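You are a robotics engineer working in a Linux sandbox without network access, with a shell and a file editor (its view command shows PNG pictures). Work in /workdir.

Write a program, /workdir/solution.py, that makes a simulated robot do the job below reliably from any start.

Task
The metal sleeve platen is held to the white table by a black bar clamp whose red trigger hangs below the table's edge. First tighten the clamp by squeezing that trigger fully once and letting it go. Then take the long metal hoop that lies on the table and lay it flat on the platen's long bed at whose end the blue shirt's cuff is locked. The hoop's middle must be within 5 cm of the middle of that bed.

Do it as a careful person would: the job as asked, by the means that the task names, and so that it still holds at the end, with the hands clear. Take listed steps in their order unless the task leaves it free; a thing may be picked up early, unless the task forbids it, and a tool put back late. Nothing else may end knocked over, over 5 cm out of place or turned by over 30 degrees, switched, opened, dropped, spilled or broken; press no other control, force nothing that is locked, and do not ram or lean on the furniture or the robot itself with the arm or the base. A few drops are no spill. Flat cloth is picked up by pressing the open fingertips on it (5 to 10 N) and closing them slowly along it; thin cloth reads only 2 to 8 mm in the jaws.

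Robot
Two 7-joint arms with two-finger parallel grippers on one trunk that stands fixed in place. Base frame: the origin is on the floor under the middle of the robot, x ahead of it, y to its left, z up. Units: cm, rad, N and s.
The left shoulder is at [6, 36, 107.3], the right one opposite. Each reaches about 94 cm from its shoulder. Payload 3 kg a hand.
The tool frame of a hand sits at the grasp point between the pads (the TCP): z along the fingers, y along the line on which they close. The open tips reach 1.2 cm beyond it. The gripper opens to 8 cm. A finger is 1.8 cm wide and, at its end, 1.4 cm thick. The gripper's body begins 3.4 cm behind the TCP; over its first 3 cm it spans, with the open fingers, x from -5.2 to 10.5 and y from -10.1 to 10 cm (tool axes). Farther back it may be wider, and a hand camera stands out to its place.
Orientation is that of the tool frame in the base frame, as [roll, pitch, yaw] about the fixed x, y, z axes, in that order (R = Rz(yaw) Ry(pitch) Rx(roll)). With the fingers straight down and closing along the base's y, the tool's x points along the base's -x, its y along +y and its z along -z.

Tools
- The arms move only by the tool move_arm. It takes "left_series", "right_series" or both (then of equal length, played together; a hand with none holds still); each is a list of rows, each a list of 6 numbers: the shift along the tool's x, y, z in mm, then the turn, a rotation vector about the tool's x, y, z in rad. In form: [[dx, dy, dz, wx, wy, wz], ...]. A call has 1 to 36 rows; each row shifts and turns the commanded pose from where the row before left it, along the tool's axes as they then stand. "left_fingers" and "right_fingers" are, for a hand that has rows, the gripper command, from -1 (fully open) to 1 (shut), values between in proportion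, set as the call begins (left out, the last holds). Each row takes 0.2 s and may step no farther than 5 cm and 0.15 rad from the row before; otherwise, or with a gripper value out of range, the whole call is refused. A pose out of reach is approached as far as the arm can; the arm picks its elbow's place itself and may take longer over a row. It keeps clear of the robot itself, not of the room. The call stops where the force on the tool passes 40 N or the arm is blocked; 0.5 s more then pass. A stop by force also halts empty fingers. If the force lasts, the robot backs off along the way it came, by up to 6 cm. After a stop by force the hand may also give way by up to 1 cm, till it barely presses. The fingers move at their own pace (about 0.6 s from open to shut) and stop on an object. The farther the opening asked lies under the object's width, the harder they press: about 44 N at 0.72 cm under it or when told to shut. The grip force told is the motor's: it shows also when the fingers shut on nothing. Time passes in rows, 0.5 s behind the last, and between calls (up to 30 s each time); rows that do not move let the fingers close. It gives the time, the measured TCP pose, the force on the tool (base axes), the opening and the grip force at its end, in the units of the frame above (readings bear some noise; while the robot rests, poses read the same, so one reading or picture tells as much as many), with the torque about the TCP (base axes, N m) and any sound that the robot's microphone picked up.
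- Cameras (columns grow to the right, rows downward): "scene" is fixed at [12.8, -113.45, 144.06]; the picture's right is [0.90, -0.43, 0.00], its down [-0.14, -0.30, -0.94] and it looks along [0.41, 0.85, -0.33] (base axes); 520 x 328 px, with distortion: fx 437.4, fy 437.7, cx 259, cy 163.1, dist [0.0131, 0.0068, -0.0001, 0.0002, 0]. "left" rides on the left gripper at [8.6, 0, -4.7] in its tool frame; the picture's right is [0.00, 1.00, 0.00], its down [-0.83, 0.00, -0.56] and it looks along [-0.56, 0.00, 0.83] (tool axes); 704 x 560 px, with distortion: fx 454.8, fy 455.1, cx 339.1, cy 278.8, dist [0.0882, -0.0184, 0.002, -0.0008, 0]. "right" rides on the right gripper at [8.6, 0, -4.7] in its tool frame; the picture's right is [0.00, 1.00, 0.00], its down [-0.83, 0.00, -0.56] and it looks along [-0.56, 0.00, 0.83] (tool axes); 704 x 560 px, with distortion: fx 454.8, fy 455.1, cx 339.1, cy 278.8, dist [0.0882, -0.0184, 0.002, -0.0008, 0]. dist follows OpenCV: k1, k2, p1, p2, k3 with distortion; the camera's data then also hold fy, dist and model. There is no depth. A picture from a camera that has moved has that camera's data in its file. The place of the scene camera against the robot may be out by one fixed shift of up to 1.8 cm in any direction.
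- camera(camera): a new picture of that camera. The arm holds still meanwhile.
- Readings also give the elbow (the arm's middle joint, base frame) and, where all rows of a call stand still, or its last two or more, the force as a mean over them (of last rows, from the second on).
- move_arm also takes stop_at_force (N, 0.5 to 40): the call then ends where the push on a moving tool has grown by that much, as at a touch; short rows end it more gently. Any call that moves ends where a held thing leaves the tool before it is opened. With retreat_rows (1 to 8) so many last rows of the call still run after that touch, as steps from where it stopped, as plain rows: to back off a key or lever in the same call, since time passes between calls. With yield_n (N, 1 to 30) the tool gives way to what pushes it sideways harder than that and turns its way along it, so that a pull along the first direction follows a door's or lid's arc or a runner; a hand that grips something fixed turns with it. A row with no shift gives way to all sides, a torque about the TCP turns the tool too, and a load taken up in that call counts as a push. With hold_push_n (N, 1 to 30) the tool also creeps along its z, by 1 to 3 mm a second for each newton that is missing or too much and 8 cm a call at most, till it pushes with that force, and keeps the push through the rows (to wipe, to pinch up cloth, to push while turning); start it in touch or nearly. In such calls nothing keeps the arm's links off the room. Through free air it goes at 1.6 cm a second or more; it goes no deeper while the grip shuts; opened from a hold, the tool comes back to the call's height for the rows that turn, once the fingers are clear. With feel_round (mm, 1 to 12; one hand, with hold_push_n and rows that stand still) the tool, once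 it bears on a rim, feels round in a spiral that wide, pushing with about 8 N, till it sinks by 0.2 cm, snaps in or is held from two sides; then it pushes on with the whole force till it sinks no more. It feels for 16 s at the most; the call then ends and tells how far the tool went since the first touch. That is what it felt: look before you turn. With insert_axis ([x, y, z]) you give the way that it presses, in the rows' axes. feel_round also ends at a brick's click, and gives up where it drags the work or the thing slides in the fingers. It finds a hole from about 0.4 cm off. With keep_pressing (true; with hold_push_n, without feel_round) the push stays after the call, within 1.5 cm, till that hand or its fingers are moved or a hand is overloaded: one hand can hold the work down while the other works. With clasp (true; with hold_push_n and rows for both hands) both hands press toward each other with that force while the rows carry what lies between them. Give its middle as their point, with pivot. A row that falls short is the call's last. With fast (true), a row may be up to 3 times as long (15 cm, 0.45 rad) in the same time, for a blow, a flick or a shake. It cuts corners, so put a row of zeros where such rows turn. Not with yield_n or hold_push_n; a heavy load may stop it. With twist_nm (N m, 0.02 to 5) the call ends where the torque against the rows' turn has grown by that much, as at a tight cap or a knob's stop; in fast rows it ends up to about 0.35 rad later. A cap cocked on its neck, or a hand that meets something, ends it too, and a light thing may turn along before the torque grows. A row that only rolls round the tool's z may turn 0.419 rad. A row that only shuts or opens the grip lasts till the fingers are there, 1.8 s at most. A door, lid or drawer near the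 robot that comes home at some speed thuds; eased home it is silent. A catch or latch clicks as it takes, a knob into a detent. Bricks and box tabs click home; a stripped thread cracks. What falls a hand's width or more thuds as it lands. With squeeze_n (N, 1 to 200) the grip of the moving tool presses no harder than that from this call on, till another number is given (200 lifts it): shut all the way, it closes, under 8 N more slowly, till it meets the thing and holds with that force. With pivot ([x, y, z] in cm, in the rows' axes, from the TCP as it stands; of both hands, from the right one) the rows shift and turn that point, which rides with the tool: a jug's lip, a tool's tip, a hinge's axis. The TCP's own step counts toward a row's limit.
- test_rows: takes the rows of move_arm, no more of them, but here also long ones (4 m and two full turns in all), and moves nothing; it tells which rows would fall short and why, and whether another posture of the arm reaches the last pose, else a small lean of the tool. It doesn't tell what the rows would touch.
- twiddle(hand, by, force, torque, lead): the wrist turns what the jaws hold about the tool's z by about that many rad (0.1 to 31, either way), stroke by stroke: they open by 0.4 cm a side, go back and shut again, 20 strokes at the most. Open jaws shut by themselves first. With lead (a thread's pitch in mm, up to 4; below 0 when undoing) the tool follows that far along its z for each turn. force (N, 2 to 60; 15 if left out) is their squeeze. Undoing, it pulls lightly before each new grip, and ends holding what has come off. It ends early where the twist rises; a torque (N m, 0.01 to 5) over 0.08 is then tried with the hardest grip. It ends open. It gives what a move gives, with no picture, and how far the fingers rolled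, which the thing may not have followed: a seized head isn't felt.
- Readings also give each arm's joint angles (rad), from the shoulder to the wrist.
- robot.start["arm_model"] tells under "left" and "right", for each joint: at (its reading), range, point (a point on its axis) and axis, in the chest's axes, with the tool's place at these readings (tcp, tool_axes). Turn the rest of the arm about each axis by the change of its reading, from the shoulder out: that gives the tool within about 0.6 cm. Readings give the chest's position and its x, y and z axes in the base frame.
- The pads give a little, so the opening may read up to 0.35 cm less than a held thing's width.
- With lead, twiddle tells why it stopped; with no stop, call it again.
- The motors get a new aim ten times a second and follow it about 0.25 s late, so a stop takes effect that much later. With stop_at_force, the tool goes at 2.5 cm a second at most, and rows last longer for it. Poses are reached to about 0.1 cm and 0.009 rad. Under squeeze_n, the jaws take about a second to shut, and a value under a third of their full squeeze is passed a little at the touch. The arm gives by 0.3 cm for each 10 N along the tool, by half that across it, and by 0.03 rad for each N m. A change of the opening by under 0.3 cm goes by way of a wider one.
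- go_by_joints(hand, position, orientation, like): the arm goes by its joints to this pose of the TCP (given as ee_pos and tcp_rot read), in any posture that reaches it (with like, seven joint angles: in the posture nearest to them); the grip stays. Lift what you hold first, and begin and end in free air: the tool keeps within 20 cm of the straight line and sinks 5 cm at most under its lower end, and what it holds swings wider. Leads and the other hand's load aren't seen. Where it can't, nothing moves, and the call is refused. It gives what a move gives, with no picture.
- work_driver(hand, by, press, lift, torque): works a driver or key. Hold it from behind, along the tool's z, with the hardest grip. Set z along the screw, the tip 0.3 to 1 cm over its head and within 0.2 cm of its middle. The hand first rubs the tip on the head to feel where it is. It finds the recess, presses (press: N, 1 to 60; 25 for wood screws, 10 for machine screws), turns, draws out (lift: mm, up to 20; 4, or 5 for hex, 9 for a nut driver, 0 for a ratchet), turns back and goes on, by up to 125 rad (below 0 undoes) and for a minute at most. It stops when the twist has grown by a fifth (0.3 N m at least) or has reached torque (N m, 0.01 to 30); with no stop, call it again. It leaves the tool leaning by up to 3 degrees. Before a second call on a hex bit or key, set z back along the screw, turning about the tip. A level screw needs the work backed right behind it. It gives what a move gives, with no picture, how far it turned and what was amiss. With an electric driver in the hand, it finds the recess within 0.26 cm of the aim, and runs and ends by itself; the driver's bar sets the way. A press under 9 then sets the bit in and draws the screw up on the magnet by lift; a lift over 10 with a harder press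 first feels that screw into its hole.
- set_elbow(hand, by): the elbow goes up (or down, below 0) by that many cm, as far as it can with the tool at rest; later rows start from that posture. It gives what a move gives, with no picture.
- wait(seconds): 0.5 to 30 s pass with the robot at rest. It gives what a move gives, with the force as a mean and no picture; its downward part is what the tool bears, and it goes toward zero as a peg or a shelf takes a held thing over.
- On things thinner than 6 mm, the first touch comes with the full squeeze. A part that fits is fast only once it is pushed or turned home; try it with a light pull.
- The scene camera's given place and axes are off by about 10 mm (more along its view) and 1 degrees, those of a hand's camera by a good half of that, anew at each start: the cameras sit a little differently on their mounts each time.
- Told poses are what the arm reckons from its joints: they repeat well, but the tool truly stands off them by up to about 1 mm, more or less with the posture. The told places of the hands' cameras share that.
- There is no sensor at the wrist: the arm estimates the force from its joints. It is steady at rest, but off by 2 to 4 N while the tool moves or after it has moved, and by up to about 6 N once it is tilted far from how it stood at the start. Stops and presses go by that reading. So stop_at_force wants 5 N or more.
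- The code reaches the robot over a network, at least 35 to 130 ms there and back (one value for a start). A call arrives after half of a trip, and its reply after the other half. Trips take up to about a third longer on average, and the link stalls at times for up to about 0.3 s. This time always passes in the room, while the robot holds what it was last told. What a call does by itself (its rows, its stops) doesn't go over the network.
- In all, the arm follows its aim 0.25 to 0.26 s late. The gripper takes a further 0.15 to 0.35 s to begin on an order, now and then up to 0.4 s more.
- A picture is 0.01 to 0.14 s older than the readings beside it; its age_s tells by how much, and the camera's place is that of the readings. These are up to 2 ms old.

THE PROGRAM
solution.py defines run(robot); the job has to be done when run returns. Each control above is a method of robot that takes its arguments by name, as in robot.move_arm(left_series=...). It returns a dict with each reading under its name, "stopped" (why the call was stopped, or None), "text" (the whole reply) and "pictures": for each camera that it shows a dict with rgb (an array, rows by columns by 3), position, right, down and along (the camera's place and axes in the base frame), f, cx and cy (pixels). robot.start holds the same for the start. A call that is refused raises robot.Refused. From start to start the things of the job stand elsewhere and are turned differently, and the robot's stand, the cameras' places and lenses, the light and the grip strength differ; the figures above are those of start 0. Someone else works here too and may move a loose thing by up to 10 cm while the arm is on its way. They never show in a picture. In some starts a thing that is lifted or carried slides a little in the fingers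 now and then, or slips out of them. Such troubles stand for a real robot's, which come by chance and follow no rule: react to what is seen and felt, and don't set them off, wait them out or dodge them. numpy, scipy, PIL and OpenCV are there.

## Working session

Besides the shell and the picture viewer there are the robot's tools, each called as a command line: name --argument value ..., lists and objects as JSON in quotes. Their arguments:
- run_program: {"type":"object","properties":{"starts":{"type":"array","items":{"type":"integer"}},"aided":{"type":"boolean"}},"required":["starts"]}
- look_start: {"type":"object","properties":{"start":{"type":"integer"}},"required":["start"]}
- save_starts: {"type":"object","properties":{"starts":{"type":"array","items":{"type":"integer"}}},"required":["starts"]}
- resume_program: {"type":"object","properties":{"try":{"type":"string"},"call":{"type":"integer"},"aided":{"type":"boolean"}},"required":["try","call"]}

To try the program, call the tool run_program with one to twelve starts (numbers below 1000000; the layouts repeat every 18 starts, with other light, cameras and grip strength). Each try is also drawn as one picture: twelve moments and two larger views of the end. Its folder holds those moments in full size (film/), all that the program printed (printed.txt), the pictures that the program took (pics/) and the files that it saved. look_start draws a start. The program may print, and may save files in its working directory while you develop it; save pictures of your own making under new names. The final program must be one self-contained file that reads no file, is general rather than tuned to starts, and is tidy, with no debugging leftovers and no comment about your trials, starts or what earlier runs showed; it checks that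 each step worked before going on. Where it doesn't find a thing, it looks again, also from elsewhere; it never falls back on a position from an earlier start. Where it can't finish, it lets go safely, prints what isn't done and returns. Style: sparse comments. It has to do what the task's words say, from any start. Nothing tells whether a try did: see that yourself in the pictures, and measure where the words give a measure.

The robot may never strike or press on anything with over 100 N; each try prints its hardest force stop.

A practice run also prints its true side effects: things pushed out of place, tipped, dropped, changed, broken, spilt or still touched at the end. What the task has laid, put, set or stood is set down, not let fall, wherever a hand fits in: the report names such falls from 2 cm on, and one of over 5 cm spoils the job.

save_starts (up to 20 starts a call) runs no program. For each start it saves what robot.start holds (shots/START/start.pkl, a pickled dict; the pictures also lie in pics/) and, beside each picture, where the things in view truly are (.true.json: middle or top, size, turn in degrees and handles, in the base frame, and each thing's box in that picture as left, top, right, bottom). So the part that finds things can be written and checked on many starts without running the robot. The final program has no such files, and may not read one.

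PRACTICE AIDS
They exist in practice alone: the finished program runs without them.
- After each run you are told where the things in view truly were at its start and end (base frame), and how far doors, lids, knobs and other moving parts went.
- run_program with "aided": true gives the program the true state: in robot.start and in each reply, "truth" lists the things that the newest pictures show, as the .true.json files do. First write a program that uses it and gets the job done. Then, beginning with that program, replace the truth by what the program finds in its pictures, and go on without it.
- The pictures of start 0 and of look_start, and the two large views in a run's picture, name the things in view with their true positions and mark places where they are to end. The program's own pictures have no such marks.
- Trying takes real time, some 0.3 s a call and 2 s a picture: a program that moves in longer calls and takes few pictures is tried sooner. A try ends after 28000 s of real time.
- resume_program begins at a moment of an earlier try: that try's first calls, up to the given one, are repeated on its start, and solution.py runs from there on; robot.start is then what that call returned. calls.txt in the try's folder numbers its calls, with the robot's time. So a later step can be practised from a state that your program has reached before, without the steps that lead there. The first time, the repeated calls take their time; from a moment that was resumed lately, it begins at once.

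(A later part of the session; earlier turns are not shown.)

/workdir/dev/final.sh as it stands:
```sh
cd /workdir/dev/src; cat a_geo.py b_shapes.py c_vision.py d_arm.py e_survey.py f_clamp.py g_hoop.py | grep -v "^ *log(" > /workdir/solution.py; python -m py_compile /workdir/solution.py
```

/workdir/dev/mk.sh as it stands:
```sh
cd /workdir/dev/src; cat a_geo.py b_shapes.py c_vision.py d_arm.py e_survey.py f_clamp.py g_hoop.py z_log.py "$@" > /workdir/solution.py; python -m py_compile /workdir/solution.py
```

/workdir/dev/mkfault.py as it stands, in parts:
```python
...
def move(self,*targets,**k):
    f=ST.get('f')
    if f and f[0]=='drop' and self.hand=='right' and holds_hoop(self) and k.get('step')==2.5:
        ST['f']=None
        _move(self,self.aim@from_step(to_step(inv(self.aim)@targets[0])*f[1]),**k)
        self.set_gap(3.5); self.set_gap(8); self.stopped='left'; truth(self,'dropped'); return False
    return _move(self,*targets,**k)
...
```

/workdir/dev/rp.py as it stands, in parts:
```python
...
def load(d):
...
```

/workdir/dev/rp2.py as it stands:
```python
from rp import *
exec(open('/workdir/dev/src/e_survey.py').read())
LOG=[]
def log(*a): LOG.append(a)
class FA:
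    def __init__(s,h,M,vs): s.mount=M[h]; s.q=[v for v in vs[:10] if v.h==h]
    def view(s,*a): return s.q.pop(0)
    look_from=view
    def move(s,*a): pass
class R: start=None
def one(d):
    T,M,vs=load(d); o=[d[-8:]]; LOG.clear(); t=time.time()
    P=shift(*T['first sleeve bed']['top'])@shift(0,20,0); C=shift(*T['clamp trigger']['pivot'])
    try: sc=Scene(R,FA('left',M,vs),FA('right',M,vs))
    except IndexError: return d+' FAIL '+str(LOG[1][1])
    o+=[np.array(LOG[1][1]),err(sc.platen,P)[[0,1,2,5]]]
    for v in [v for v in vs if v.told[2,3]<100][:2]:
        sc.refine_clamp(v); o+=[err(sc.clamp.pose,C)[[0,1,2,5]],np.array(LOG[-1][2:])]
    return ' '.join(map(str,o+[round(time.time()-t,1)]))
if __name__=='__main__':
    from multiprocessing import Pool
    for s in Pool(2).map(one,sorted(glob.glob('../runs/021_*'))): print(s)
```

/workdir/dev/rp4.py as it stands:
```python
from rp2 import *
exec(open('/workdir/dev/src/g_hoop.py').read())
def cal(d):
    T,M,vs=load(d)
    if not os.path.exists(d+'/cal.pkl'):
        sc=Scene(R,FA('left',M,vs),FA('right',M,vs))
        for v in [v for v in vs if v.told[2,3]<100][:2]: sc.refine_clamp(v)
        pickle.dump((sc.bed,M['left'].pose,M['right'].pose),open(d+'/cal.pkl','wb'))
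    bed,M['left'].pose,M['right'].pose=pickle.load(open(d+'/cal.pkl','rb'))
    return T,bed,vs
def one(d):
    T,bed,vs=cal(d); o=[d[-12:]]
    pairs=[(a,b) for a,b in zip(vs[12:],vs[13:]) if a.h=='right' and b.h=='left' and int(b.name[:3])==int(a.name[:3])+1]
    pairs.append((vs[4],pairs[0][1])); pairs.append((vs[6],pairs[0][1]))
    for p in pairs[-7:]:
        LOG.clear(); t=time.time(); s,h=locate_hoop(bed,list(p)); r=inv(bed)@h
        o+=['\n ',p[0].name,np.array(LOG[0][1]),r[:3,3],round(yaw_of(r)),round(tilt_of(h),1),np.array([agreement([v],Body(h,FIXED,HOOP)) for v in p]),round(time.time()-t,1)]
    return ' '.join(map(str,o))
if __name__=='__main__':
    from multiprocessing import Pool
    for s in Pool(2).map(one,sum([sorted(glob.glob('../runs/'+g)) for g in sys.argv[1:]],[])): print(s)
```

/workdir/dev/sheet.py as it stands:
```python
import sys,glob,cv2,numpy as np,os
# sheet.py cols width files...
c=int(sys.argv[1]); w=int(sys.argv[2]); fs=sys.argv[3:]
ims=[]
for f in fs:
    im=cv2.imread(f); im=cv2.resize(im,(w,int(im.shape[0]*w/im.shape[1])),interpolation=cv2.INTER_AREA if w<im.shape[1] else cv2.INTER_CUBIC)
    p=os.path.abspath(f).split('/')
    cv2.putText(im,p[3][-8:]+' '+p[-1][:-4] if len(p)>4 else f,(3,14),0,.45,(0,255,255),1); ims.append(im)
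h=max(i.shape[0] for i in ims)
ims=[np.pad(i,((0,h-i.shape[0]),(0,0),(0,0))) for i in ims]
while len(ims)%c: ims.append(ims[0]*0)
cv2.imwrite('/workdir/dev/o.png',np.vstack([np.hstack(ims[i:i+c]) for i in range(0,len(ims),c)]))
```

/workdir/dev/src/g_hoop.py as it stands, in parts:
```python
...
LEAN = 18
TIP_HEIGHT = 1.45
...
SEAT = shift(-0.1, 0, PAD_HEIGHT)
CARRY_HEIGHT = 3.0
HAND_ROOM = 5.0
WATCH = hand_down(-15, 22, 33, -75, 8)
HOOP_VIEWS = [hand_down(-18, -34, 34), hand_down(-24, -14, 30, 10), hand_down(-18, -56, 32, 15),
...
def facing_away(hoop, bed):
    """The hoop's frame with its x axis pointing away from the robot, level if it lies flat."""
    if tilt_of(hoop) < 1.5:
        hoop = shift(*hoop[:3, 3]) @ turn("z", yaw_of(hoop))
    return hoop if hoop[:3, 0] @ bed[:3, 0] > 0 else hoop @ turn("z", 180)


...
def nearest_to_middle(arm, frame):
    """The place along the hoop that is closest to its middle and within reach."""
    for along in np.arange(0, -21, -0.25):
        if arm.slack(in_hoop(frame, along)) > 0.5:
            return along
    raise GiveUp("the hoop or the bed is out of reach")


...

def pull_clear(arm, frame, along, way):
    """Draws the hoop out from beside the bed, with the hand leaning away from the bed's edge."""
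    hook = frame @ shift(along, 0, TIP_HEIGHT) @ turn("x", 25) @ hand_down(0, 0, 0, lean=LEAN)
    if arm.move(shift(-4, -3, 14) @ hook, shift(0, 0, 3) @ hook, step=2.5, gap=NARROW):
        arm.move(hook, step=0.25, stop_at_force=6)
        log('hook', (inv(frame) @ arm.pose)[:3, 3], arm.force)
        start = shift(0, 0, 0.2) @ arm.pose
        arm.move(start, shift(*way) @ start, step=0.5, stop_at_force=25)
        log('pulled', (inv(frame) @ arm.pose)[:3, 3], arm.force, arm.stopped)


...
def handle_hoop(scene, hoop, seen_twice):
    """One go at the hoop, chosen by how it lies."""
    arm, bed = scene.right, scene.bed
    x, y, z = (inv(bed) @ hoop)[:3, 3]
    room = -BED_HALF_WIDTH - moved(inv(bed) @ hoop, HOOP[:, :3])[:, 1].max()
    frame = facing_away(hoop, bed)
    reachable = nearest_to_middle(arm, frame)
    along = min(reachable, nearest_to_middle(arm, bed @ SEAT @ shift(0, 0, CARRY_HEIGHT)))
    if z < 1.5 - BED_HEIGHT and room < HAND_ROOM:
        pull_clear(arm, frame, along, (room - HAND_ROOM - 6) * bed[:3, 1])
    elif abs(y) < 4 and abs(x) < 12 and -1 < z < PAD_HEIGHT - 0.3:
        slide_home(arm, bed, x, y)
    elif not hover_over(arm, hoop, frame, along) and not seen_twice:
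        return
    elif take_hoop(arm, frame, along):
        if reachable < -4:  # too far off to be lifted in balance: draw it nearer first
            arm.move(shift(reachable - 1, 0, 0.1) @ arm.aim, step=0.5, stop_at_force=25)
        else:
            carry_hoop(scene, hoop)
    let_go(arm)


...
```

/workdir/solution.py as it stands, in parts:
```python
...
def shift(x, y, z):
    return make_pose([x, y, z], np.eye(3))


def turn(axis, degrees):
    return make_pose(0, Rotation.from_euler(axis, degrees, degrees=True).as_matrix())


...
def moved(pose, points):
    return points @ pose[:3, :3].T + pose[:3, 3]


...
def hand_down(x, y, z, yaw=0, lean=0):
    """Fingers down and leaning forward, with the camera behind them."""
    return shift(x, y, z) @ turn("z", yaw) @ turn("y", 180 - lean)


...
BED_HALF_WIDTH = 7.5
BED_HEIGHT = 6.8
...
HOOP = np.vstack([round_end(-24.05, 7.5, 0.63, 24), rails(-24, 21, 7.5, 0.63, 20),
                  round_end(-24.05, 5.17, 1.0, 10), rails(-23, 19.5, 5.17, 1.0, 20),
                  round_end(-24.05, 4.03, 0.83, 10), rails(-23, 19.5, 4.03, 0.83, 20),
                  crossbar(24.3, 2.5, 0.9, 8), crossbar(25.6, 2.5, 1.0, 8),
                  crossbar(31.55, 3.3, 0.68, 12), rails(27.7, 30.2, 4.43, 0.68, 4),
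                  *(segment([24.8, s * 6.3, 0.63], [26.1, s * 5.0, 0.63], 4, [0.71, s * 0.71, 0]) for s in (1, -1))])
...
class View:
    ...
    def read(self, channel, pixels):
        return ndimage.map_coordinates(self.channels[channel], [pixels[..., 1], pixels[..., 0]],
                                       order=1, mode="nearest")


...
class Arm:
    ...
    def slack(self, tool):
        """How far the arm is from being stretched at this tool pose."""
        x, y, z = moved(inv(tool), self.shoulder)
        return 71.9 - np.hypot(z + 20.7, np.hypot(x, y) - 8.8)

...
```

```bash
cd /workdir/dev && sed -n 50,72p ../runs/031_start1802/calls.txt | tr '\n' ';'; python rp4.py 031_start1802 | head -4; python sheet.py 3 620 $(ls ../runs/031_start1802/pics/*t.png | tail -3)
```

```text
50 77.2 s move_arm;51 78.4 s move_arm;52 78.5 s camera;53 78.6 s camera;54 83.2 s move_arm;55 84.9 s move_arm;56 87.3 s move_arm;57 89.9 s move_arm;58 90.0 s camera;59 90.1 s camera;60 94.7 s move_arm;61 96.5 s move_arm;62 99.0 s move_arm;63 101.6 s move_arm;64 101.7 s camera;65 101.8 s camera;66 106.5 s move_arm;67 108.3 s move_arm;68 110.7 s move_arm;69 113.3 s move_arm;70 113.4 s camera;71 113.5 s camera;72 118.1 s move_arm;31_start1802 
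  123_right [0.78] [ 23.99 -32.13  -6.74] -149 2.0 [0.81 0.72] 0.3 
  130_right [0.8] [ 23.95 -32.23  -6.56] -149 0.4 [0.86 0.7 ] 0.3 
  137_right [0.81] [ 23.9  -32.25  -6.55] -149 0.4 [0.86 0.72] 0.3 
```

View /workdir/dev/o.png

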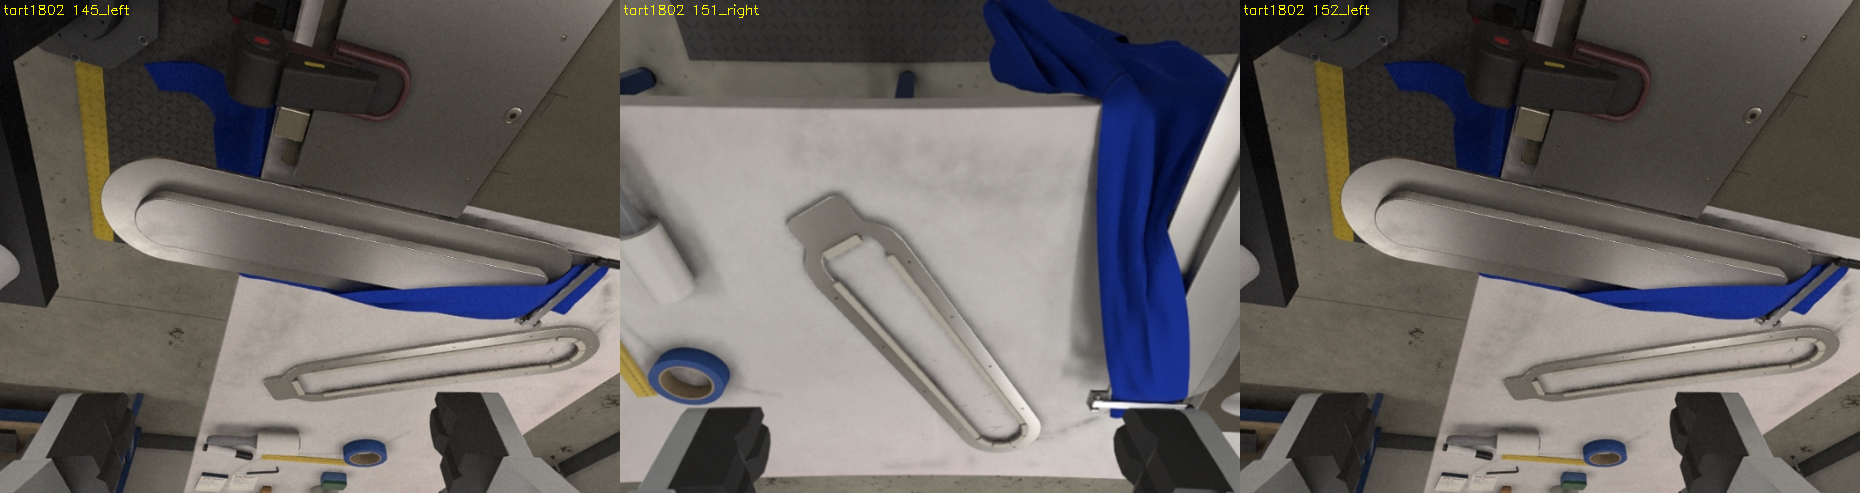

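```bash
cd /workdir/dev && python - <<'E'
def sub(f,a,b):
    s=open('src/'+f).read(); assert s.count(a)==1,(f,a); open('src/'+f,'w').write(s.replace(a,b))
sub('g_hoop.py','HAND_ROOM = 5.0\n','')
sub('g_hoop.py','''def pull_clear(arm, frame, along, way):
    """Draws the hoop out from beside the bed, with the hand leaning away from the bed's edge."""
    hook = frame @ shift(along, 0, TIP_HEIGHT) @ turn("x", 25) @ hand_down(0, 0, 0, lean=LEAN)
''','''def missing_room(bed, hoop):
    """How much too near the bed a hoop lies for the hand to get in and lift it."""
    local = inv(bed) @ hoop
    x, y, _ = moved(local, HOOP[:, :3]).T
    return BED_HALF_WIDTH + np.max(y[x < 34] + 3, initial=local[1, 3] + 12)


def pull_clear(arm, frame, way):
    """Draws the hoop out from beside the bed, with the hand leaning away from the bed's edge."""
    along = min(nearest_to_middle(arm, place @ turn("x", 25)) for place in (frame, shift(*way) @ frame)) - 1
    hook = frame @ shift(along, 0, TIP_HEIGHT) @ turn("x", 25) @ hand_down(0, 0, 0, lean=LEAN)
''')
sub('g_hoop.py','''    room = -BED_HALF_WIDTH - moved(inv(bed) @ hoop, HOOP[:, :3])[:, 1].max()
''','')
sub('g_hoop.py','''    if z < 1.5 - BED_HEIGHT and room < HAND_ROOM:
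        pull_clear(arm, frame, along, (room - HAND_ROOM - 6) * bed[:3, 1])
''','''    if z < 1.5 - BED_HEIGHT and missing_room(bed, hoop) > 0:
        pull_clear(arm, frame, -(missing_room(bed, hoop) + 7) * bed[:3, 1])
''')
E
sh final.sh; cat > lay.py <<'E'
import sys,json,glob; sys.path.insert(0,'/workdir')
from solution import *
class A: shoulder=np.array([6,-36,107.3]); slack=Arm.slack
a=A()
f=shift(93.3,-28,90.2)@turn('z',31); print('old hook slack',a.slack(f@shift(nearest_to_middle(a,f),0,TIP_HEIGHT+3)@turn('x',25)@hand_down(0,0,0,lean=LEAN)))
for s in range(18):
    T={}
    for f in glob.glob(f'/workdir/shots/{s}/pics/*.true.json'):
        t=json.load(open(f)); t=t.get('things',t) if isinstance(t,dict) else t
        T.update({x['name']:x for x in t})
    bed=shift(*T['first sleeve bed']['top']); h=T['sleeve hoop']; H=shift(*h['centre'][:2],90)@turn('z',h['yaw'])
    o=[]
    for ang in range(0,360,30):
        G=shift(10*np.cos(np.radians(ang)),10*np.sin(np.radians(ang)),0)@H; m=missing_room(bed,G)
        if m>0:
            try: o.append((ang,round(float(m)),float(nearest_to_middle(a,facing_away(G,bed)@turn('x',25)))))
            except GiveUp: o.append((ang,round(float(m)),'far'))
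    print(s,bed[:2,3],H[:2,3],h['yaw'],round(missing_room(bed,H),1),nearest_to_middle(a,facing_away(H,bed)),nearest_to_middle(a,bed@SEAT),o)
    if 'first cuff lock' in T: L=T['first cuff lock'],bed[:3,3]
print(L)
E
python lay.py
```

```text
old hook slack -3.5030912286133287
0 [79.3  9.2] [ 92.1 -23.4] 28.0 -4.9 -1.5 -1.75 [(60, 3, -11.0), (90, 5, -5.75), (120, 5, -0.25), (150, 1, 0.0)]
1 [74.3  4.2] [ 81.2 -38.7] -8.0 -21.6 0.0 0.0 []
2 [69.3  4.2] [ 94. -28.] -149.0 -7.8 -3.25 0.0 [(90, 2, -8.25), (120, 3, -2.5), (150, 3, 0.0)]
3 [79.3  4.2] [ 85.5 -30.4] -12.0 -11.6 0.0 0.0 []
4 [74.3  4.2] [ 87.5 -35.4] 165.0 -16.4 0.0 0.0 []
5 [79.3  9.2] [ 86.5 -24.3] -153.0 -4.6 0.0 -1.75 [(60, 4, -4.75), (90, 5, 0.0), (120, 4, 0.0), (150, 0, 0.0)]
6 [79.3 -0.8] [ 93.4 -31.7] 14.0 -8.0 -1.5 0.0 [(90, 2, -3.75), (120, 1, 0.0)]
7 [69.3  4.2] [ 81.  -34.3] -149.0 -8.1 0.0 0.0 [(90, 2, 0.0), (120, 1, 0.0)]
8 [79.3  4.2] [ 91.8 -29. ] -176.0 -13.7 0.0 0.0 []
9 [74.3  4.2] [ 83.7 -24.1] 11.0 -6.4 0.0 0.0 [(60, 2, 0.0), (90, 4, 0.0), (120, 2, 0.0)]
10 [79.3  9.2] [ 85.4 -29.8] -16.0 -14.4 0.0 -1.75 []
11 [79.3 -0.8] [ 90.8 -41.1] 28.0 -12.6 0.0 0.0 []
12 [79.3  9.2] [ 88.  -17.6] -175.0 -6.7 0.0 -1.75 [(60, 2, -3.75), (90, 3, 0.0), (120, 2, 0.0)]
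13 [79.3  4.2] [ 84.6 -35.8] -27.0 -11.1 0.0 0.0 []
14 [79.3  4.2] [ 91.1 -23.8] -162.0 -2.6 0.0 0.0 [(60, 4, -7.75), (90, 7, -2.75), (120, 6, 0.0), (150, 2, 0.0)]
15 [79.3 -0.8] [ 84.6 -28.5] 179.0 -8.2 0.0 0.0 [(60, 0, 0.0), (90, 2, 0.0), (120, 0, 0.0)]
16 [74.3  4.2] [ 92. -29.] -177.0 -13.7 -0.25 0.0 []
17 [74.3  9.2] [ 88.7 -24.8] 3.0 -14.5 0.0 0.0 []Traceback (most recent call last):
  File "/workdir/dev/lay.py", line 20, in <module>
    print(L)
          ^
NameError: name 'L' is not defined
```

```bash
cd /workdir/dev && python - <<'E'
def sub(f,a,b):
    s=open('src/'+f).read(); assert s.count(a)==1,(f,a); open('src/'+f,'w').write(s.replace(a,b))
sub('g_hoop.py','CARRY_HEIGHT = 3.0\n','CARRY_HEIGHT = 3.0\nHAND_ROOM = BED_HALF_WIDTH + 12\n')
sub('g_hoop.py','''def missing_room(bed, hoop):
    """How much too near the bed a hoop lies for the hand to get in and lift it."""
    local = inv(bed) @ hoop
    x, y, _ = moved(local, HOOP[:, :3]).T
    return BED_HALF_WIDTH + np.max(y[x < 34] + 3, initial=local[1, 3] + 12)
''','''def way_from_under(bed, hoop):
    """How far the hoop has to go sideways to be lifted clear of the bed and its cuff lock."""
    x, y, _ = moved(inv(bed) @ hoop, HOOP[:, :3]).T
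    overlap = np.max(y[x < 34] + BED_HALF_WIDTH + 3, initial=0)
    return overlap + 3 if overlap > 0 else 0
''')
sub('g_hoop.py','''    if z < 1.5 - BED_HEIGHT and missing_room(bed, hoop) > 0:
        pull_clear(arm, frame, -(missing_room(bed, hoop) + 7) * bed[:3, 1])
''','''    on_table = z < 1.5 - BED_HEIGHT
    aside = way_from_under(bed, hoop) if on_table else 0
    if on_table and y > -HAND_ROOM:
        pull_clear(arm, frame, -(y + HAND_ROOM + 7) * bed[:3, 1])
''')
sub('g_hoop.py','''        if reachable < -4:  # too far off to be lifted in balance: draw it nearer first
            arm.move(shift(reachable - 1, 0, 0.1)''','''        if reachable < -4 or aside:  # first draw it to where it can be lifted freely and in balance
            arm.move(shift(reachable - 1, -aside, 0.1)''')
E
python mkfault.py "{1800:('drag',3,9,0),1802:('drag',-3,9.5,0),1809:('drop',.8),1807:('drop',.6)}"
```

```text
(no output)
```

run_program --starts '[1800,1802,1809,1807]' --aided true

```text
start 1800: the program ran to its end; ended at 140 s after 83 calls; force stops 0; side effects: none; picture: runs/033_start1800/film.png
truly, at the start (base frame, cm): clamp trigger middle [53.7, 29.6, 69.1], turned to -0.0 degrees (shut 0.0, open 24.0); sleeve hoop middle [92.1, -23.4, 90.6], turned 28.0 degrees; first sleeve bed top [79.3, 9.2, 96.8], turned 0.0 degrees; bar clamp middle [67.2, 29.6, 79.1], turned 0.0 degrees; sleeve platen middle [82.3, 29.1, 94.1], turned 0.0 degrees
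truly, at the end (base frame, cm): clamp trigger middle [53.7, 29.6, 69.1], turned to -0.0 degrees (shut 0.0, open 24.0); sleeve hoop middle [79.6, 9.1, 97.9], turned -1.0 degrees; first sleeve bed top [79.3, 9.2, 96.8], turned 0.0 degrees; bar clamp middle [67.2, 29.6, 79.1], turned 0.0 degrees; sleeve platen middle [82.3, 29.1, 94.1], turned 0.0 degrees
truly, parts that move: clamp trigger turns from 0 (shut) to 24 (open) degrees: -0 at the start, -0 to 24 on the way, -0 at the end; clamp release button slides from 0 (shut) to 6 (open) mm: -0 at the start, -0 to -0 on the way, -0 at the end; clamp jaw slides from 0 (shut) to -105 (open) mm: 0.5 at the start, 0.5 to 0.7 on the way, 0.7 at the end; first cuff lock turns from 0 (shut) to 100 (open) degrees: 0.7 at the start, 0.7 to 0.7 on the way, 0.7 at the end
('drag', 3, 9, 0)
The trigger was squeezed to its stop and has sprung back.
The hoop lies 0.3 cm from the bed's middle, tilted by 1.0 degrees.

start 1802: the program ran to its end; ended at 138 s after 83 calls; force stops 0; side effects: none; picture: runs/033_start1802/film.png
truly, at the start (base frame, cm): clamp trigger middle [43.7, 24.6, 69.1], turned to -0.0 degrees (shut 0.0, open 24.0); sleeve hoop middle [94.0, -28.0, 90.6], turned -149.0 degrees; first sleeve bed top [69.3, 4.2, 96.8], turned 0.0 degrees; bar clamp middle [57.2, 24.6, 79.1], turned 0.0 degrees; sleeve platen middle [72.3, 24.1, 94.1], turned 0.0 degrees; clamp release button middle [49.3, 22.4, 80.6], slid to -0.0 (shut 0.0, open 0.6)
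truly, at the end (base frame, cm): clamp trigger middle [43.7, 24.6, 69.1], turned to -0.0 degrees (shut 0.0, open 24.0); sleeve hoop middle [69.7, 4.0, 98.6], turned 180.0 degrees; first sleeve bed top [69.3, 4.2, 96.8], turned 0.0 degrees; bar clamp middle [57.2, 24.6, 79.1], turned 0.0 degrees; sleeve platen middle [72.3, 24.1, 94.1], turned 0.0 degrees
truly, parts that move: clamp trigger turns from 0 (shut) to 24 (open) degrees: -0 at the start, -0 to 24 on the way, -0 at the end; clamp release button slides from 0 (shut) to 6 (open) mm: -0 at the start, -0 to -0 on the way, -0 at the end; clamp jaw slides from 0 (shut) to -105 (open) mm: 0.5 at the start, 0.5 to 0.7 on the way, 0.7 at the end; first cuff lock turns from 0 (shut) to 100 (open) degrees: 0.7 at the start, 0.7 to 0.7 on the way, 0.7 at the end
('drag', -3, 9.5, 0)
The trigger was squeezed to its stop and has sprung back.
The hoop lies 0.4 cm from the bed's middle, tilted by 0.5 degrees.

start 1809: the program ran to its end; ended at 154 s after 92 calls; force stops 0; side effects: none; picture: runs/033_start1809/film.png
truly, at the start (base frame, cm): clamp trigger middle [48.7, 24.6, 69.1], turned to -0.0 degrees (shut 0.0, open 24.0); sleeve hoop middle [83.7, -24.1, 90.6], turned 11.0 degrees; first sleeve bed top [74.3, 4.2, 96.8], turned 0.0 degrees; bar clamp middle [62.2, 24.6, 79.1], turned 0.0 degrees; sleeve platen middle [77.3, 24.1, 94.1], turned 0.0 degrees; clamp release button middle [54.3, 22.4, 80.6], slid to -0.0 (shut 0.0, open 0.6); clamp jaw middle [55.9, 24.6, 77.4], slid to 0.05 (shut 0.0, open -10.5)
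truly, at the end (base frame, cm): clamp trigger middle [48.7, 24.6, 69.1], turned to -0.0 degrees (shut 0.0, open 24.0); sleeve hoop middle [74.3, 4.0, 98.0], turned 0.0 degrees; first sleeve bed top [74.3, 4.2, 96.8], turned 0.0 degrees; bar clamp middle [62.2, 24.6, 79.1], turned 0.0 degrees; sleeve platen middle [77.3, 24.1, 94.1], turned 0.0 degrees
truly, parts that move: clamp trigger turns from 0 (shut) to 24 (open) degrees: -0 at the start, -0 to 24 on the way, -0 at the end; clamp release button slides from 0 (shut) to 6 (open) mm: -0 at the start, -0 to -0 on the way, -0 at the end; clamp jaw slides from 0 (shut) to -105 (open) mm: 0.5 at the start, 0.5 to 0.7 on the way, 0.7 at the end; first cuff lock turns from 0 (shut) to 100 (open) degrees: 0.7 at the start, 0.7 to 0.7 on the way, 0.7 at the end
('drop', 0.8)
The trigger was squeezed to its stop and has sprung back.
The hoop lies 0.3 cm from the bed's middle, tilted by 1.3 degrees.

start 1807: the program ran to its end; ended at 177 s after 101 calls; force stops 0; side effects: none; picture: runs/033_start1807/film.png
truly, at the start (base frame, cm): clamp trigger middle [43.7, 24.6, 69.1], turned to -0.0 degrees (shut 0.0, open 24.0); sleeve hoop middle [81.0, -34.3, 90.6], turned -149.0 degrees; first sleeve bed top [69.3, 4.2, 96.8], turned 0.0 degrees; sleeve platen middle [72.3, 24.1, 94.1], turned 0.0 degrees; bar clamp middle [57.2, 24.6, 79.1], turned 0.0 degrees
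truly, at the end (base frame, cm): clamp trigger middle [43.7, 24.6, 69.1], turned to -0.0 degrees (shut 0.0, open 24.0); sleeve hoop middle [69.3, 3.9, 98.2], turned 180.0 degrees; first sleeve bed top [69.3, 4.2, 96.8], turned 0.0 degrees; bar clamp middle [57.2, 24.6, 79.1], turned 0.0 degrees; sleeve platen middle [72.3, 24.1, 94.1], turned 0.0 degrees
truly, parts that move: clamp trigger turns from 0 (shut) to 24 (open) degrees: -0 at the start, -0 to 24 on the way, -0 at the end; clamp release button slides from 0 (shut) to 6 (open) mm: -0 at the start, -0 to -0 on the way, -0 at the end; clamp jaw slides from 0 (shut) to -105 (open) mm: 0.5 at the start, 0.5 to 0.7 on the way, 0.7 at the end; first cuff lock turns from 0 (shut) to 100 (open) degrees: 0.7 at the start, 0.7 to 0.7 on the way, 0.7 at the end
('drop', 0.6)
The trigger was squeezed to its stop and has sprung back.
The hoop lies 0.2 cm from the bed's middle, tilted by 1.6 degrees.
```

```bash
cd /workdir/runs && for s in 1800 1802 1809 1807; do echo "== $s"; grep "TRUE\|hook\|pulled" 032_start$s/log.txt | cut -c1-100 | head -8; done; sh ../dev/final.sh
```

```text
== 1800
== 1802
== 1809
== 1807grep: 032_start1800/log.txt: No such file or directory
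grep: 032_start1802/log.txt: No such file or directory
grep: 032_start1809/log.txt: No such file or directory
grep: 032_start1807/log.txt: No such file or directory
```

```bash
cd /workdir/runs && for s in 1809 1807; do echo "== $s"; grep "TRUE\|hook\|pulled" 033_start$s/log.txt | cut -c1-100 | head -8; done; grep -c "log(\|FAULTS" ../solution.py; md5sum ../solution.py
```

```text
== 1809
TRUE found [83.7, -24.1, 90.6] 11.0 [90.0, 91.1]
TRUE dropped [72.6, -9.5, 94.2] -1.0 [90.0, 98.4]
TRUE found [72.6, -9.5, 94.2] -1.0 [90.0, 98.4]
TRUE found [74.3, 4.0, 98.0] 0.0 [96.7, 99.3]
== 1807
TRUE found [81.0, -34.3, 90.6] -149.0 [90.0, 91.1]
TRUE dropped [76.0, -13.7, 90.7] -179.0 [90.0, 91.5]
TRUE found [76.0, -13.7, 90.7] -179.0 [90.0, 91.5]
hook [-1.0, -0.15, 2.2] [-2.7, -2.0, -0.3]
pulled [-1.06, -8.77, 2.65] [-1.9, 2.6, 2.0] 
TRUE found [75.7, -20.2, 90.6] -173.0 [90.0, 91.2]
TRUE found [69.3, 3.9, 98.2] 180.0 [96.8, 99.7]
0
973395106c5d68448294e6a5a4da2e3e  ../solution.py
```

run_program --starts '[3602,3612,3613,3614,3615,3616,3617,3600,3605,3607,3611,3606]'

```text
start 3602: the program ran to its end; ended at 118 s after 71 calls; force stops 0; side effects: none; picture: runs/034_start3602/film.png
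truly, at the start (base frame, cm): clamp trigger middle [43.7, 24.6, 69.1], turned to -0.0 degrees (shut 0.0, open 24.0); sleeve hoop middle [94.0, -28.0, 90.6], turned -149.0 degrees; first sleeve bed top [69.3, 4.2, 96.8], turned 0.0 degrees; bar clamp middle [57.2, 24.6, 79.1], turned 0.0 degrees; sleeve platen middle [72.3, 24.1, 94.1], turned 0.0 degrees
truly, at the end (base frame, cm): clamp trigger middle [43.7, 24.6, 69.1], turned to -0.0 degrees (shut 0.0, open 24.0); sleeve hoop middle [69.2, 3.9, 98.3], turned 180.0 degrees; first sleeve bed top [69.3, 4.2, 96.8], turned 0.0 degrees; bar clamp middle [57.2, 24.6, 79.1], turned 0.0 degrees; sleeve platen middle [72.3, 24.1, 94.1], turned 0.0 degrees
truly, parts that move: clamp trigger turns from 0 (shut) to 24 (open) degrees: -0 at the start, -0 to 24 on the way, -0 at the end; clamp release button slides from 0 (shut) to 6 (open) mm: -0 at the start, -0 to -0 on the way, -0 at the end; clamp jaw slides from 0 (shut) to -105 (open) mm: 0.5 at the start, 0.5 to 0.7 on the way, 0.7 at the end; first cuff lock turns from 0 (shut) to 100 (open) degrees: 0.7 at the start, 0.7 to 0.7 on the way, 0.7 at the end
The trigger was squeezed to its stop and has sprung back.
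The hoop lies 0.2 cm from the bed's middle, tilted by 1.6 degrees.

start 3612: the program ran to its end; ended at 118 s after 71 calls; force stops 0; side effects: none; picture: runs/034_start3612/film.png
truly, at the start (base frame, cm): clamp trigger middle [53.7, 29.6, 69.1], turned to -0.0 degrees (shut 0.0, open 24.0); sleeve hoop middle [88.0, -17.6, 90.6], turned -175.0 degrees; first sleeve bed top [79.3, 9.2, 96.8], turned 0.0 degrees; bar clamp middle [67.2, 29.6, 79.1], turned 0.0 degrees
truly, at the end (base frame, cm): clamp trigger middle [53.7, 29.6, 69.1], turned to -0.0 degrees (shut 0.0, open 24.0); sleeve hoop middle [79.1, 8.8, 98.3], turned -180.0 degrees; first sleeve bed top [79.3, 9.2, 96.8], turned 0.0 degrees; bar clamp middle [67.2, 29.6, 79.1], turned 0.0 degrees; sleeve platen middle [82.3, 29.1, 94.1], turned 0.0 degrees
truly, parts that move: clamp trigger turns from 0 (shut) to 24 (open) degrees: -0 at the start, -0 to 24 on the way, -0 at the end; clamp release button slides from 0 (shut) to 6 (open) mm: -0 at the start, -0 to -0 on the way, -0 at the end; clamp jaw slides from 0 (shut) to -105 (open) mm: 0.5 at the start, 0.5 to 0.7 on the way, 0.7 at the end; first cuff lock turns from 0 (shut) to 100 (open) degrees: 0.7 at the start, 0.7 to 0.7 on the way, 0.7 at the end
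The trigger was squeezed to its stop and has sprung back.
The hoop lies 0.4 cm from the bed's middle, tilted by 1.4 degrees.

start 3613: the program ran to its end; ended at 121 s after 71 calls; force stops 0; side effects: none; picture: runs/034_start3613/film.png
truly, at the start (base frame, cm): clamp trigger middle [53.7, 24.6, 69.1], turned to -0.0 degrees (shut 0.0, open 24.0); sleeve hoop middle [84.6, -35.8, 90.6], turned -27.0 degrees; first sleeve bed top [79.3, 4.2, 96.8], turned 0.0 degrees; bar clamp middle [67.2, 24.6, 79.1], turned 0.0 degrees; sleeve platen middle [82.3, 24.1, 94.1], turned 0.0 degrees
truly, at the end (base frame, cm): clamp trigger middle [53.7, 24.6, 69.1], turned to -0.0 degrees (shut 0.0, open 24.0); sleeve hoop middle [79.4, 4.2, 98.0], turned -1.0 degrees; first sleeve bed top [79.3, 4.2, 96.8], turned 0.0 degrees; bar clamp middle [67.2, 24.6, 79.1], turned 0.0 degrees; sleeve platen middle [82.3, 24.1, 94.1], turned 0.0 degrees
truly, parts that move: clamp trigger turns from 0 (shut) to 24 (open) degrees: -0 at the start, -0 to 24 on the way, -0 at the end; clamp release button slides from 0 (shut) to 6 (open) mm: -0 at the start, -0 to -0 on the way, -0 at the end; clamp jaw slides from 0 (shut) to -105 (open) mm: 0.5 at the start, 0.5 to 0.7 on the way, 0.7 at the end; first cuff lock turns from 0 (shut) to 100 (open) degrees: 0.7 at the start, 0.7 to 0.7 on the way, 0.7 at the end
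The trigger was squeezed to its stop and has sprung back.
The hoop lies 0.1 cm from the bed's middle, tilted by 1.2 degrees.

start 3614: the program ran to its end; ended at 111 s after 71 calls; force stops 0; side effects: none; picture: runs/034_start3614/film.png
truly, at the start (base frame, cm): clamp trigger middle [53.7, 24.6, 69.1], turned to -0.0 degrees (shut 0.0, open 24.0); sleeve hoop middle [91.1, -23.8, 90.6], turned -162.0 degrees; bar clamp middle [67.2, 24.6, 79.1], turned 0.0 degrees; clamp release button middle [59.3, 22.4, 80.6], slid to -0.0 (shut 0.0, open 0.6); sleeve platen middle [82.3, 24.1, 94.1], turned 0.0 degrees; clamp jaw middle [60.9, 24.6, 77.4], slid to 0.05 (shut 0.0, open -10.5)
truly, at the end (base frame, cm): clamp trigger middle [53.7, 24.6, 69.1], turned to -0.0 degrees (shut 0.0, open 24.0); sleeve hoop middle [79.3, 4.0, 98.2], turned 179.0 degrees; first sleeve bed top [79.3, 4.2, 96.8], turned 0.0 degrees; bar clamp middle [67.2, 24.6, 79.1], turned 0.0 degrees; sleeve platen middle [82.3, 24.1, 94.1], turned 0.0 degrees
truly, parts that move: clamp trigger turns from 0 (shut) to 24 (open) degrees: -0 at the start, -0 to 24 on the way, -0 at the end; clamp release button slides from 0 (shut) to 6 (open) mm: -0 at the start, -0 to -0 on the way, -0 at the end; clamp jaw slides from 0 (shut) to -105 (open) mm: 0.5 at the start, 0.5 to 0.7 on the way, 0.7 at the end; first cuff lock turns from 0 (shut) to 100 (open) degrees: 0.7 at the start, 0.7 to 0.7 on the way, 0.7 at the end
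The trigger was squeezed to its stop and has sprung back.
The hoop lies 0.5 cm from the bed's middle, tilted by 2.1 degrees.

start 3615: the program ran to its end; ended at 112 s after 71 calls; force stops 0; side effects: none; picture: runs/034_start3615/film.png
truly, at the start (base frame, cm): clamp trigger middle [53.7, 19.6, 69.1], turned to -0.0 degrees (shut 0.0, open 24.0); sleeve hoop middle [84.6, -28.5, 90.6], turned 179.0 degrees; first sleeve bed top [79.3, -0.8, 96.8], turned 0.0 degrees; bar clamp middle [67.2, 19.6, 79.1], turned 0.0 degrees; sleeve platen middle [82.3, 19.1, 94.1], turned 0.0 degrees; clamp release button middle [59.3, 17.4, 80.6], slid to -0.0 (shut 0.0, open 0.6); clamp jaw middle [60.9, 19.6, 77.4], slid to 0.05 (shut 0.0, open -10.5)
truly, at the end (base frame, cm): clamp trigger middle [53.7, 19.6, 69.1], turned to -0.0 degrees (shut 0.0, open 24.0); sleeve hoop middle [79.4, -1.0, 98.2], turned 179.0 degrees; first sleeve bed top [79.3, -0.8, 96.8], turned 0.0 degrees; bar clamp middle [67.2, 19.6, 79.1], turned 0.0 degrees; sleeve platen middle [82.3, 19.1, 94.1], turned 0.0 degrees
truly, parts that move: clamp trigger turns from 0 (shut) to 24 (open) degrees: -0 at the start, -0 to 24 on the way, -0 at the end; clamp release button slides from 0 (shut) to 6 (open) mm: -0 at the start, -0 to -0 on the way, -0 at the end; clamp jaw slides from 0 (shut) to -105 (open) mm: 0.5 at the start, 0.5 to 0.7 on the way, 0.7 at the end; first cuff lock turns from 0 (shut) to 100 (open) degrees: 0.7 at the start, 0.7 to 0.7 on the way, 0.7 at the end
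The trigger was squeezed to its stop and has sprung back.
The hoop lies 0.2 cm from the bed's middle, tilted by 2.0 degrees.

start 3616: the program ran to its end; ended at 115 s after 71 calls; force stops 0; side effects: none; picture: runs/034_start3616/film.png
truly, at the start (base frame, cm): clamp trigger middle [48.7, 24.6, 69.1], turned to -0.0 degrees (shut 0.0, open 24.0); sleeve hoop middle [92.0, -29.0, 90.6], turned -177.0 degrees; first sleeve bed top [74.3, 4.2, 96.8], turned 0.0 degrees; bar clamp middle [62.2, 24.6, 79.1], turned 0.0 degrees; sleeve platen middle [77.3, 24.1, 94.1], turned 0.0 degrees; clamp release button middle [54.3, 22.4, 80.6], slid to -0.0 (shut 0.0, open 0.6); clamp jaw middle [55.9, 24.6, 77.4], slid to 0.05 (shut 0.0, open -10.5)
truly, at the end (base frame, cm): clamp trigger middle [48.7, 24.6, 69.1], turned to -0.0 degrees (shut 0.0, open 24.0); sleeve hoop middle [74.3, 4.0, 98.2], turned 179.0 degrees; first sleeve bed top [74.3, 4.2, 96.8], turned 0.0 degrees; bar clamp middle [62.2, 24.6, 79.1], turned 0.0 degrees; sleeve platen middle [77.3, 24.1, 94.1], turned 0.0 degrees
truly, parts that move: clamp trigger turns from 0 (shut) to 24 (open) degrees: -0 at the start, -0 to 24 on the way, -0 at the end; clamp release button slides from 0 (shut) to 6 (open) mm: -0 at the start, -0 to -0 on the way, -0 at the end; clamp jaw slides from 0 (shut) to -105 (open) mm: 0.5 at the start, 0.5 to 0.7 on the way, 0.7 at the end; first cuff lock turns from 0 (shut) to 100 (open) degrees: 0.7 at the start, 0.7 to 0.7 on the way, 0.7 at the end
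The trigger was squeezed to its stop and has sprung back.
The hoop lies 0.1 cm from the bed's middle, tilted by 1.7 degrees.

start 3617: the program ran to its end; ended at 113 s after 71 calls; force stops 0; side effects: none; picture: runs/034_start3617/film.png
truly, at the start (base frame, cm): clamp trigger middle [48.7, 29.6, 69.1], turned to -0.0 degrees (shut 0.0, open 24.0); sleeve hoop middle [88.7, -24.8, 90.6], turned 3.0 degrees; first sleeve bed top [74.3, 9.2, 96.8], turned 0.0 degrees; bar clamp middle [62.2, 29.6, 79.1], turned 0.0 degrees; sleeve platen middle [77.3, 29.1, 94.1], turned 0.0 degrees
truly, at the end (base frame, cm): clamp trigger middle [48.7, 29.6, 69.1], turned to -0.0 degrees (shut 0.0, open 24.0); sleeve hoop middle [74.7, 9.0, 97.8], turned 0.0 degrees; first sleeve bed top [74.3, 9.2, 96.8], turned 0.0 degrees; bar clamp middle [62.2, 29.6, 79.1], turned 0.0 degrees; sleeve platen middle [77.3, 29.1, 94.1], turned 0.0 degrees
truly, parts that move: clamp trigger turns from 0 (shut) to 24 (open) degrees: -0 at the start, -0 to 24 on the way, -0 at the end; clamp release button slides from 0 (shut) to 6 (open) mm: -0 at the start, -0 to -0 on the way, -0 at the end; clamp jaw slides from 0 (shut) to -105 (open) mm: 0.5 at the start, 0.5 to 0.7 on the way, 0.7 at the end; first cuff lock turns from 0 (shut) to 100 (open) degrees: 0.7 at the start, 0.7 to 0.7 on the way, 0.7 at the end
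The trigger was squeezed to its stop and has sprung back.
The hoop lies 0.4 cm from the bed's middle, tilted by 1.2 degrees.

start 3600: the program ran to its end; ended at 119 s after 71 calls; force stops 0; side effects: none; picture: runs/034_start3600/film.png
truly, at the start (base frame, cm): clamp trigger middle [53.7, 29.6, 69.1], turned to -0.0 degrees (shut 0.0, open 24.0); sleeve hoop middle [92.1, -23.4, 90.6], turned 28.0 degrees; first sleeve bed top [79.3, 9.2, 96.8], turned 0.0 degrees; bar clamp middle [67.2, 29.6, 79.1], turned 0.0 degrees; clamp release button middle [59.3, 27.4, 80.6], slid to -0.0 (shut 0.0, open 0.6); sleeve platen middle [82.3, 29.1, 94.1], turned 0.0 degrees
truly, at the end (base frame, cm): clamp trigger middle [53.7, 29.6, 69.1], turned to -0.0 degrees (shut 0.0, open 24.0); sleeve hoop middle [79.7, 9.0, 97.8], turned -1.0 degrees; first sleeve bed top [79.3, 9.2, 96.8], turned 0.0 degrees; bar clamp middle [67.2, 29.6, 79.1], turned 0.0 degrees; sleeve platen middle [82.3, 29.1, 94.1], turned 0.0 degrees
truly, parts that move: clamp trigger turns from 0 (shut) to 24 (open) degrees: -0 at the start, -0 to 24 on the way, -0 at the end; clamp release button slides from 0 (shut) to 6 (open) mm: -0 at the start, -0 to -0 on the way, -0 at the end; clamp jaw slides from 0 (shut) to -105 (open) mm: 0.5 at the start, 0.5 to 0.7 on the way, 0.7 at the end; first cuff lock turns from 0 (shut) to 100 (open) degrees: 0.7 at the start, 0.7 to 0.7 on the way, 0.7 at the end
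The trigger was squeezed to its stop and has sprung back.
The hoop lies 0.4 cm from the bed's middle, tilted by 0.9 degrees.

start 3605: the program ran to its end; ended at 123 s after 72 calls; force stops 0; side effects: none; picture: runs/034_start3605/film.png
truly, at the start (base frame, cm): clamp trigger middle [53.7, 29.6, 69.1], turned to -0.0 degrees (shut 0.0, open 24.0); sleeve hoop middle [86.5, -24.3, 90.6], turned -153.0 degrees; first sleeve bed top [79.3, 9.2, 96.8], turned 0.0 degrees; bar clamp middle [67.2, 29.6, 79.1], turned 0.0 degrees; clamp release button middle [59.3, 27.4, 80.6], slid to -0.0 (shut 0.0, open 0.6); sleeve platen middle [82.3, 29.1, 94.1], turned 0.0 degrees
truly, at the end (base frame, cm): clamp trigger middle [53.7, 29.6, 69.1], turned to -0.0 degrees (shut 0.0, open 24.0); sleeve hoop middle [79.2, 9.0, 98.3], turned 179.0 degrees; first sleeve bed top [79.3, 9.2, 96.8], turned 0.0 degrees; bar clamp middle [67.2, 29.6, 79.1], turned 0.0 degrees; sleeve platen middle [82.3, 29.1, 94.1], turned 0.0 degrees
truly, parts that move: clamp trigger turns from 0 (shut) to 24 (open) degrees: -0 at the start, -0 to 24 on the way, -0 at the end; clamp release button slides from 0 (shut) to 6 (open) mm: -0 at the start, -0 to -0 on the way, -0 at the end; clamp jaw slides from 0 (shut) to -105 (open) mm: 0.5 at the start, 0.5 to 0.7 on the way, 0.7 at the end; first cuff lock turns from 0 (shut) to 100 (open) degrees: 0.7 at the start, 0.7 to 0.7 on the way, 0.7 at the end
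The trigger was squeezed to its stop and has sprung back.
The hoop lies 0.4 cm from the bed's middle, tilted by 2.0 degrees.

start 3607: the program ran to its end; ended at 118 s after 71 calls; force stops 0; side effects: none; picture: runs/034_start3607/film.png
truly, at the start (base frame, cm): clamp trigger middle [43.7, 24.6, 69.1], turned to -0.0 degrees (shut 0.0, open 24.0); sleeve hoop middle [81.0, -34.3, 90.6], turned -149.0 degrees; first sleeve bed top [69.3, 4.2, 96.8], turned 0.0 degrees; bar clamp middle [57.2, 24.6, 79.1], turned 0.0 degrees; sleeve platen middle [72.3, 24.1, 94.1], turned 0.0 degrees; clamp release button middle [49.3, 22.4, 80.6], slid to -0.0 (shut 0.0, open 0.6)
truly, at the end (base frame, cm): clamp trigger middle [43.7, 24.6, 69.1], turned to -0.0 degrees (shut 0.0, open 24.0); sleeve hoop middle [69.4, 3.8, 98.2], turned 180.0 degrees; first sleeve bed top [69.3, 4.2, 96.8], turned 0.0 degrees; bar clamp middle [57.2, 24.6, 79.1], turned 0.0 degrees; sleeve platen middle [72.3, 24.1, 94.1], turned 0.0 degrees
truly, parts that move: clamp trigger turns from 0 (shut) to 24 (open) degrees: -0 at the start, -0 to 24 on the way, -0 at the end; clamp release button slides from 0 (shut) to 6 (open) mm: -0 at the start, -0 to -0 on the way, -0 at the end; clamp jaw slides from 0 (shut) to -105 (open) mm: 0.5 at the start, 0.5 to 0.7 on the way, 0.7 at the end; first cuff lock turns from 0 (shut) to 100 (open) degrees: 0.7 at the start, 0.7 to 0.7 on the way, 0.7 at the end
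The trigger was squeezed to its stop and has sprung back.
The hoop lies 0.4 cm from the bed's middle, tilted by 1.8 degrees.

start 3611: the program ran to its end; ended at 121 s after 71 calls; force stops 0; side effects: none; picture: runs/034_start3611/film.png
truly, at the start (base frame, cm): clamp trigger middle [53.7, 19.6, 69.1], turned to -0.0 degrees (shut 0.0, open 24.0); sleeve hoop middle [90.8, -41.1, 90.6], turned 28.0 degrees; first sleeve bed top [79.3, -0.8, 96.8], turned 0.0 degrees; bar clamp middle [67.2, 19.6, 79.1], turned 0.0 degrees; sleeve platen middle [82.3, 19.1, 94.1], turned 0.0 degrees
truly, at the end (base frame, cm): clamp trigger middle [53.7, 19.6, 69.1], turned to -0.0 degrees (shut 0.0, open 24.0); sleeve hoop middle [79.7, -1.0, 97.8], turned 0.0 degrees; first sleeve bed top [79.3, -0.8, 96.8], turned 0.0 degrees; bar clamp middle [67.2, 19.6, 79.1], turned 0.0 degrees; sleeve platen middle [82.3, 19.1, 94.1], turned 0.0 degrees
truly, parts that move: clamp trigger turns from 0 (shut) to 24 (open) degrees: -0 at the start, -0 to 24 on the way, -0 at the end; clamp release button slides from 0 (shut) to 6 (open) mm: -0 at the start, -0 to -0 on the way, -0 at the end; clamp jaw slides from 0 (shut) to -105 (open) mm: 0.5 at the start, 0.5 to 0.7 on the way, 0.7 at the end; first cuff lock turns from 0 (shut) to 100 (open) degrees: 0.7 at the start, 0.7 to 0.8 on the way, 0.8 at the end
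The trigger was squeezed to its stop and has sprung back.
The hoop lies 0.4 cm from the bed's middle, tilted by 1.0 degrees.

start 3606: the program ran to its end; ended at 118 s after 71 calls; force stops 0; side effects: none; picture: runs/034_start3606/film.png
truly, at the start (base frame, cm): clamp trigger middle [53.7, 19.6, 69.1], turned to -0.0 degrees (shut 0.0, open 24.0); sleeve hoop middle [93.4, -31.7, 90.6], turned 14.0 degrees; first sleeve bed top [79.3, -0.8, 96.8], turned 0.0 degrees; bar clamp middle [67.2, 19.6, 79.1], turned 0.0 degrees; sleeve platen middle [82.3, 19.1, 94.1], turned 0.0 degrees; clamp release button middle [59.3, 17.4, 80.6], slid to -0.0 (shut 0.0, open 0.6); clamp jaw middle [60.9, 19.6, 77.4], slid to 0.05 (shut 0.0, open -10.5)
truly, at the end (base frame, cm): clamp trigger middle [53.7, 19.6, 69.1], turned to -0.0 degrees (shut 0.0, open 24.0); sleeve hoop middle [79.6, -1.1, 97.9], turned 0.0 degrees; first sleeve bed top [79.3, -0.8, 96.8], turned 0.0 degrees; bar clamp middle [67.2, 19.6, 79.1], turned 0.0 degrees; sleeve platen middle [82.3, 19.1, 94.1], turned 0.0 degrees
truly, parts that move: clamp trigger turns from 0 (shut) to 24 (open) degrees: -0 at the start, -0 to 24 on the way, -0 at the end; clamp release button slides from 0 (shut) to 6 (open) mm: -0 at the start, -0 to -0 on the way, -0 at the end; clamp jaw slides from 0 (shut) to -105 (open) mm: 0.5 at the start, 0.5 to 0.7 on the way, 0.7 at the end; first cuff lock turns from 0 (shut) to 100 (open) degrees: 0.7 at the start, 0.7 to 0.7 on the way, 0.7 at the end
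The trigger was squeezed to its stop and has sprung back.
The hoop lies 0.4 cm from the bed's middle, tilted by 1.3 degrees.
```

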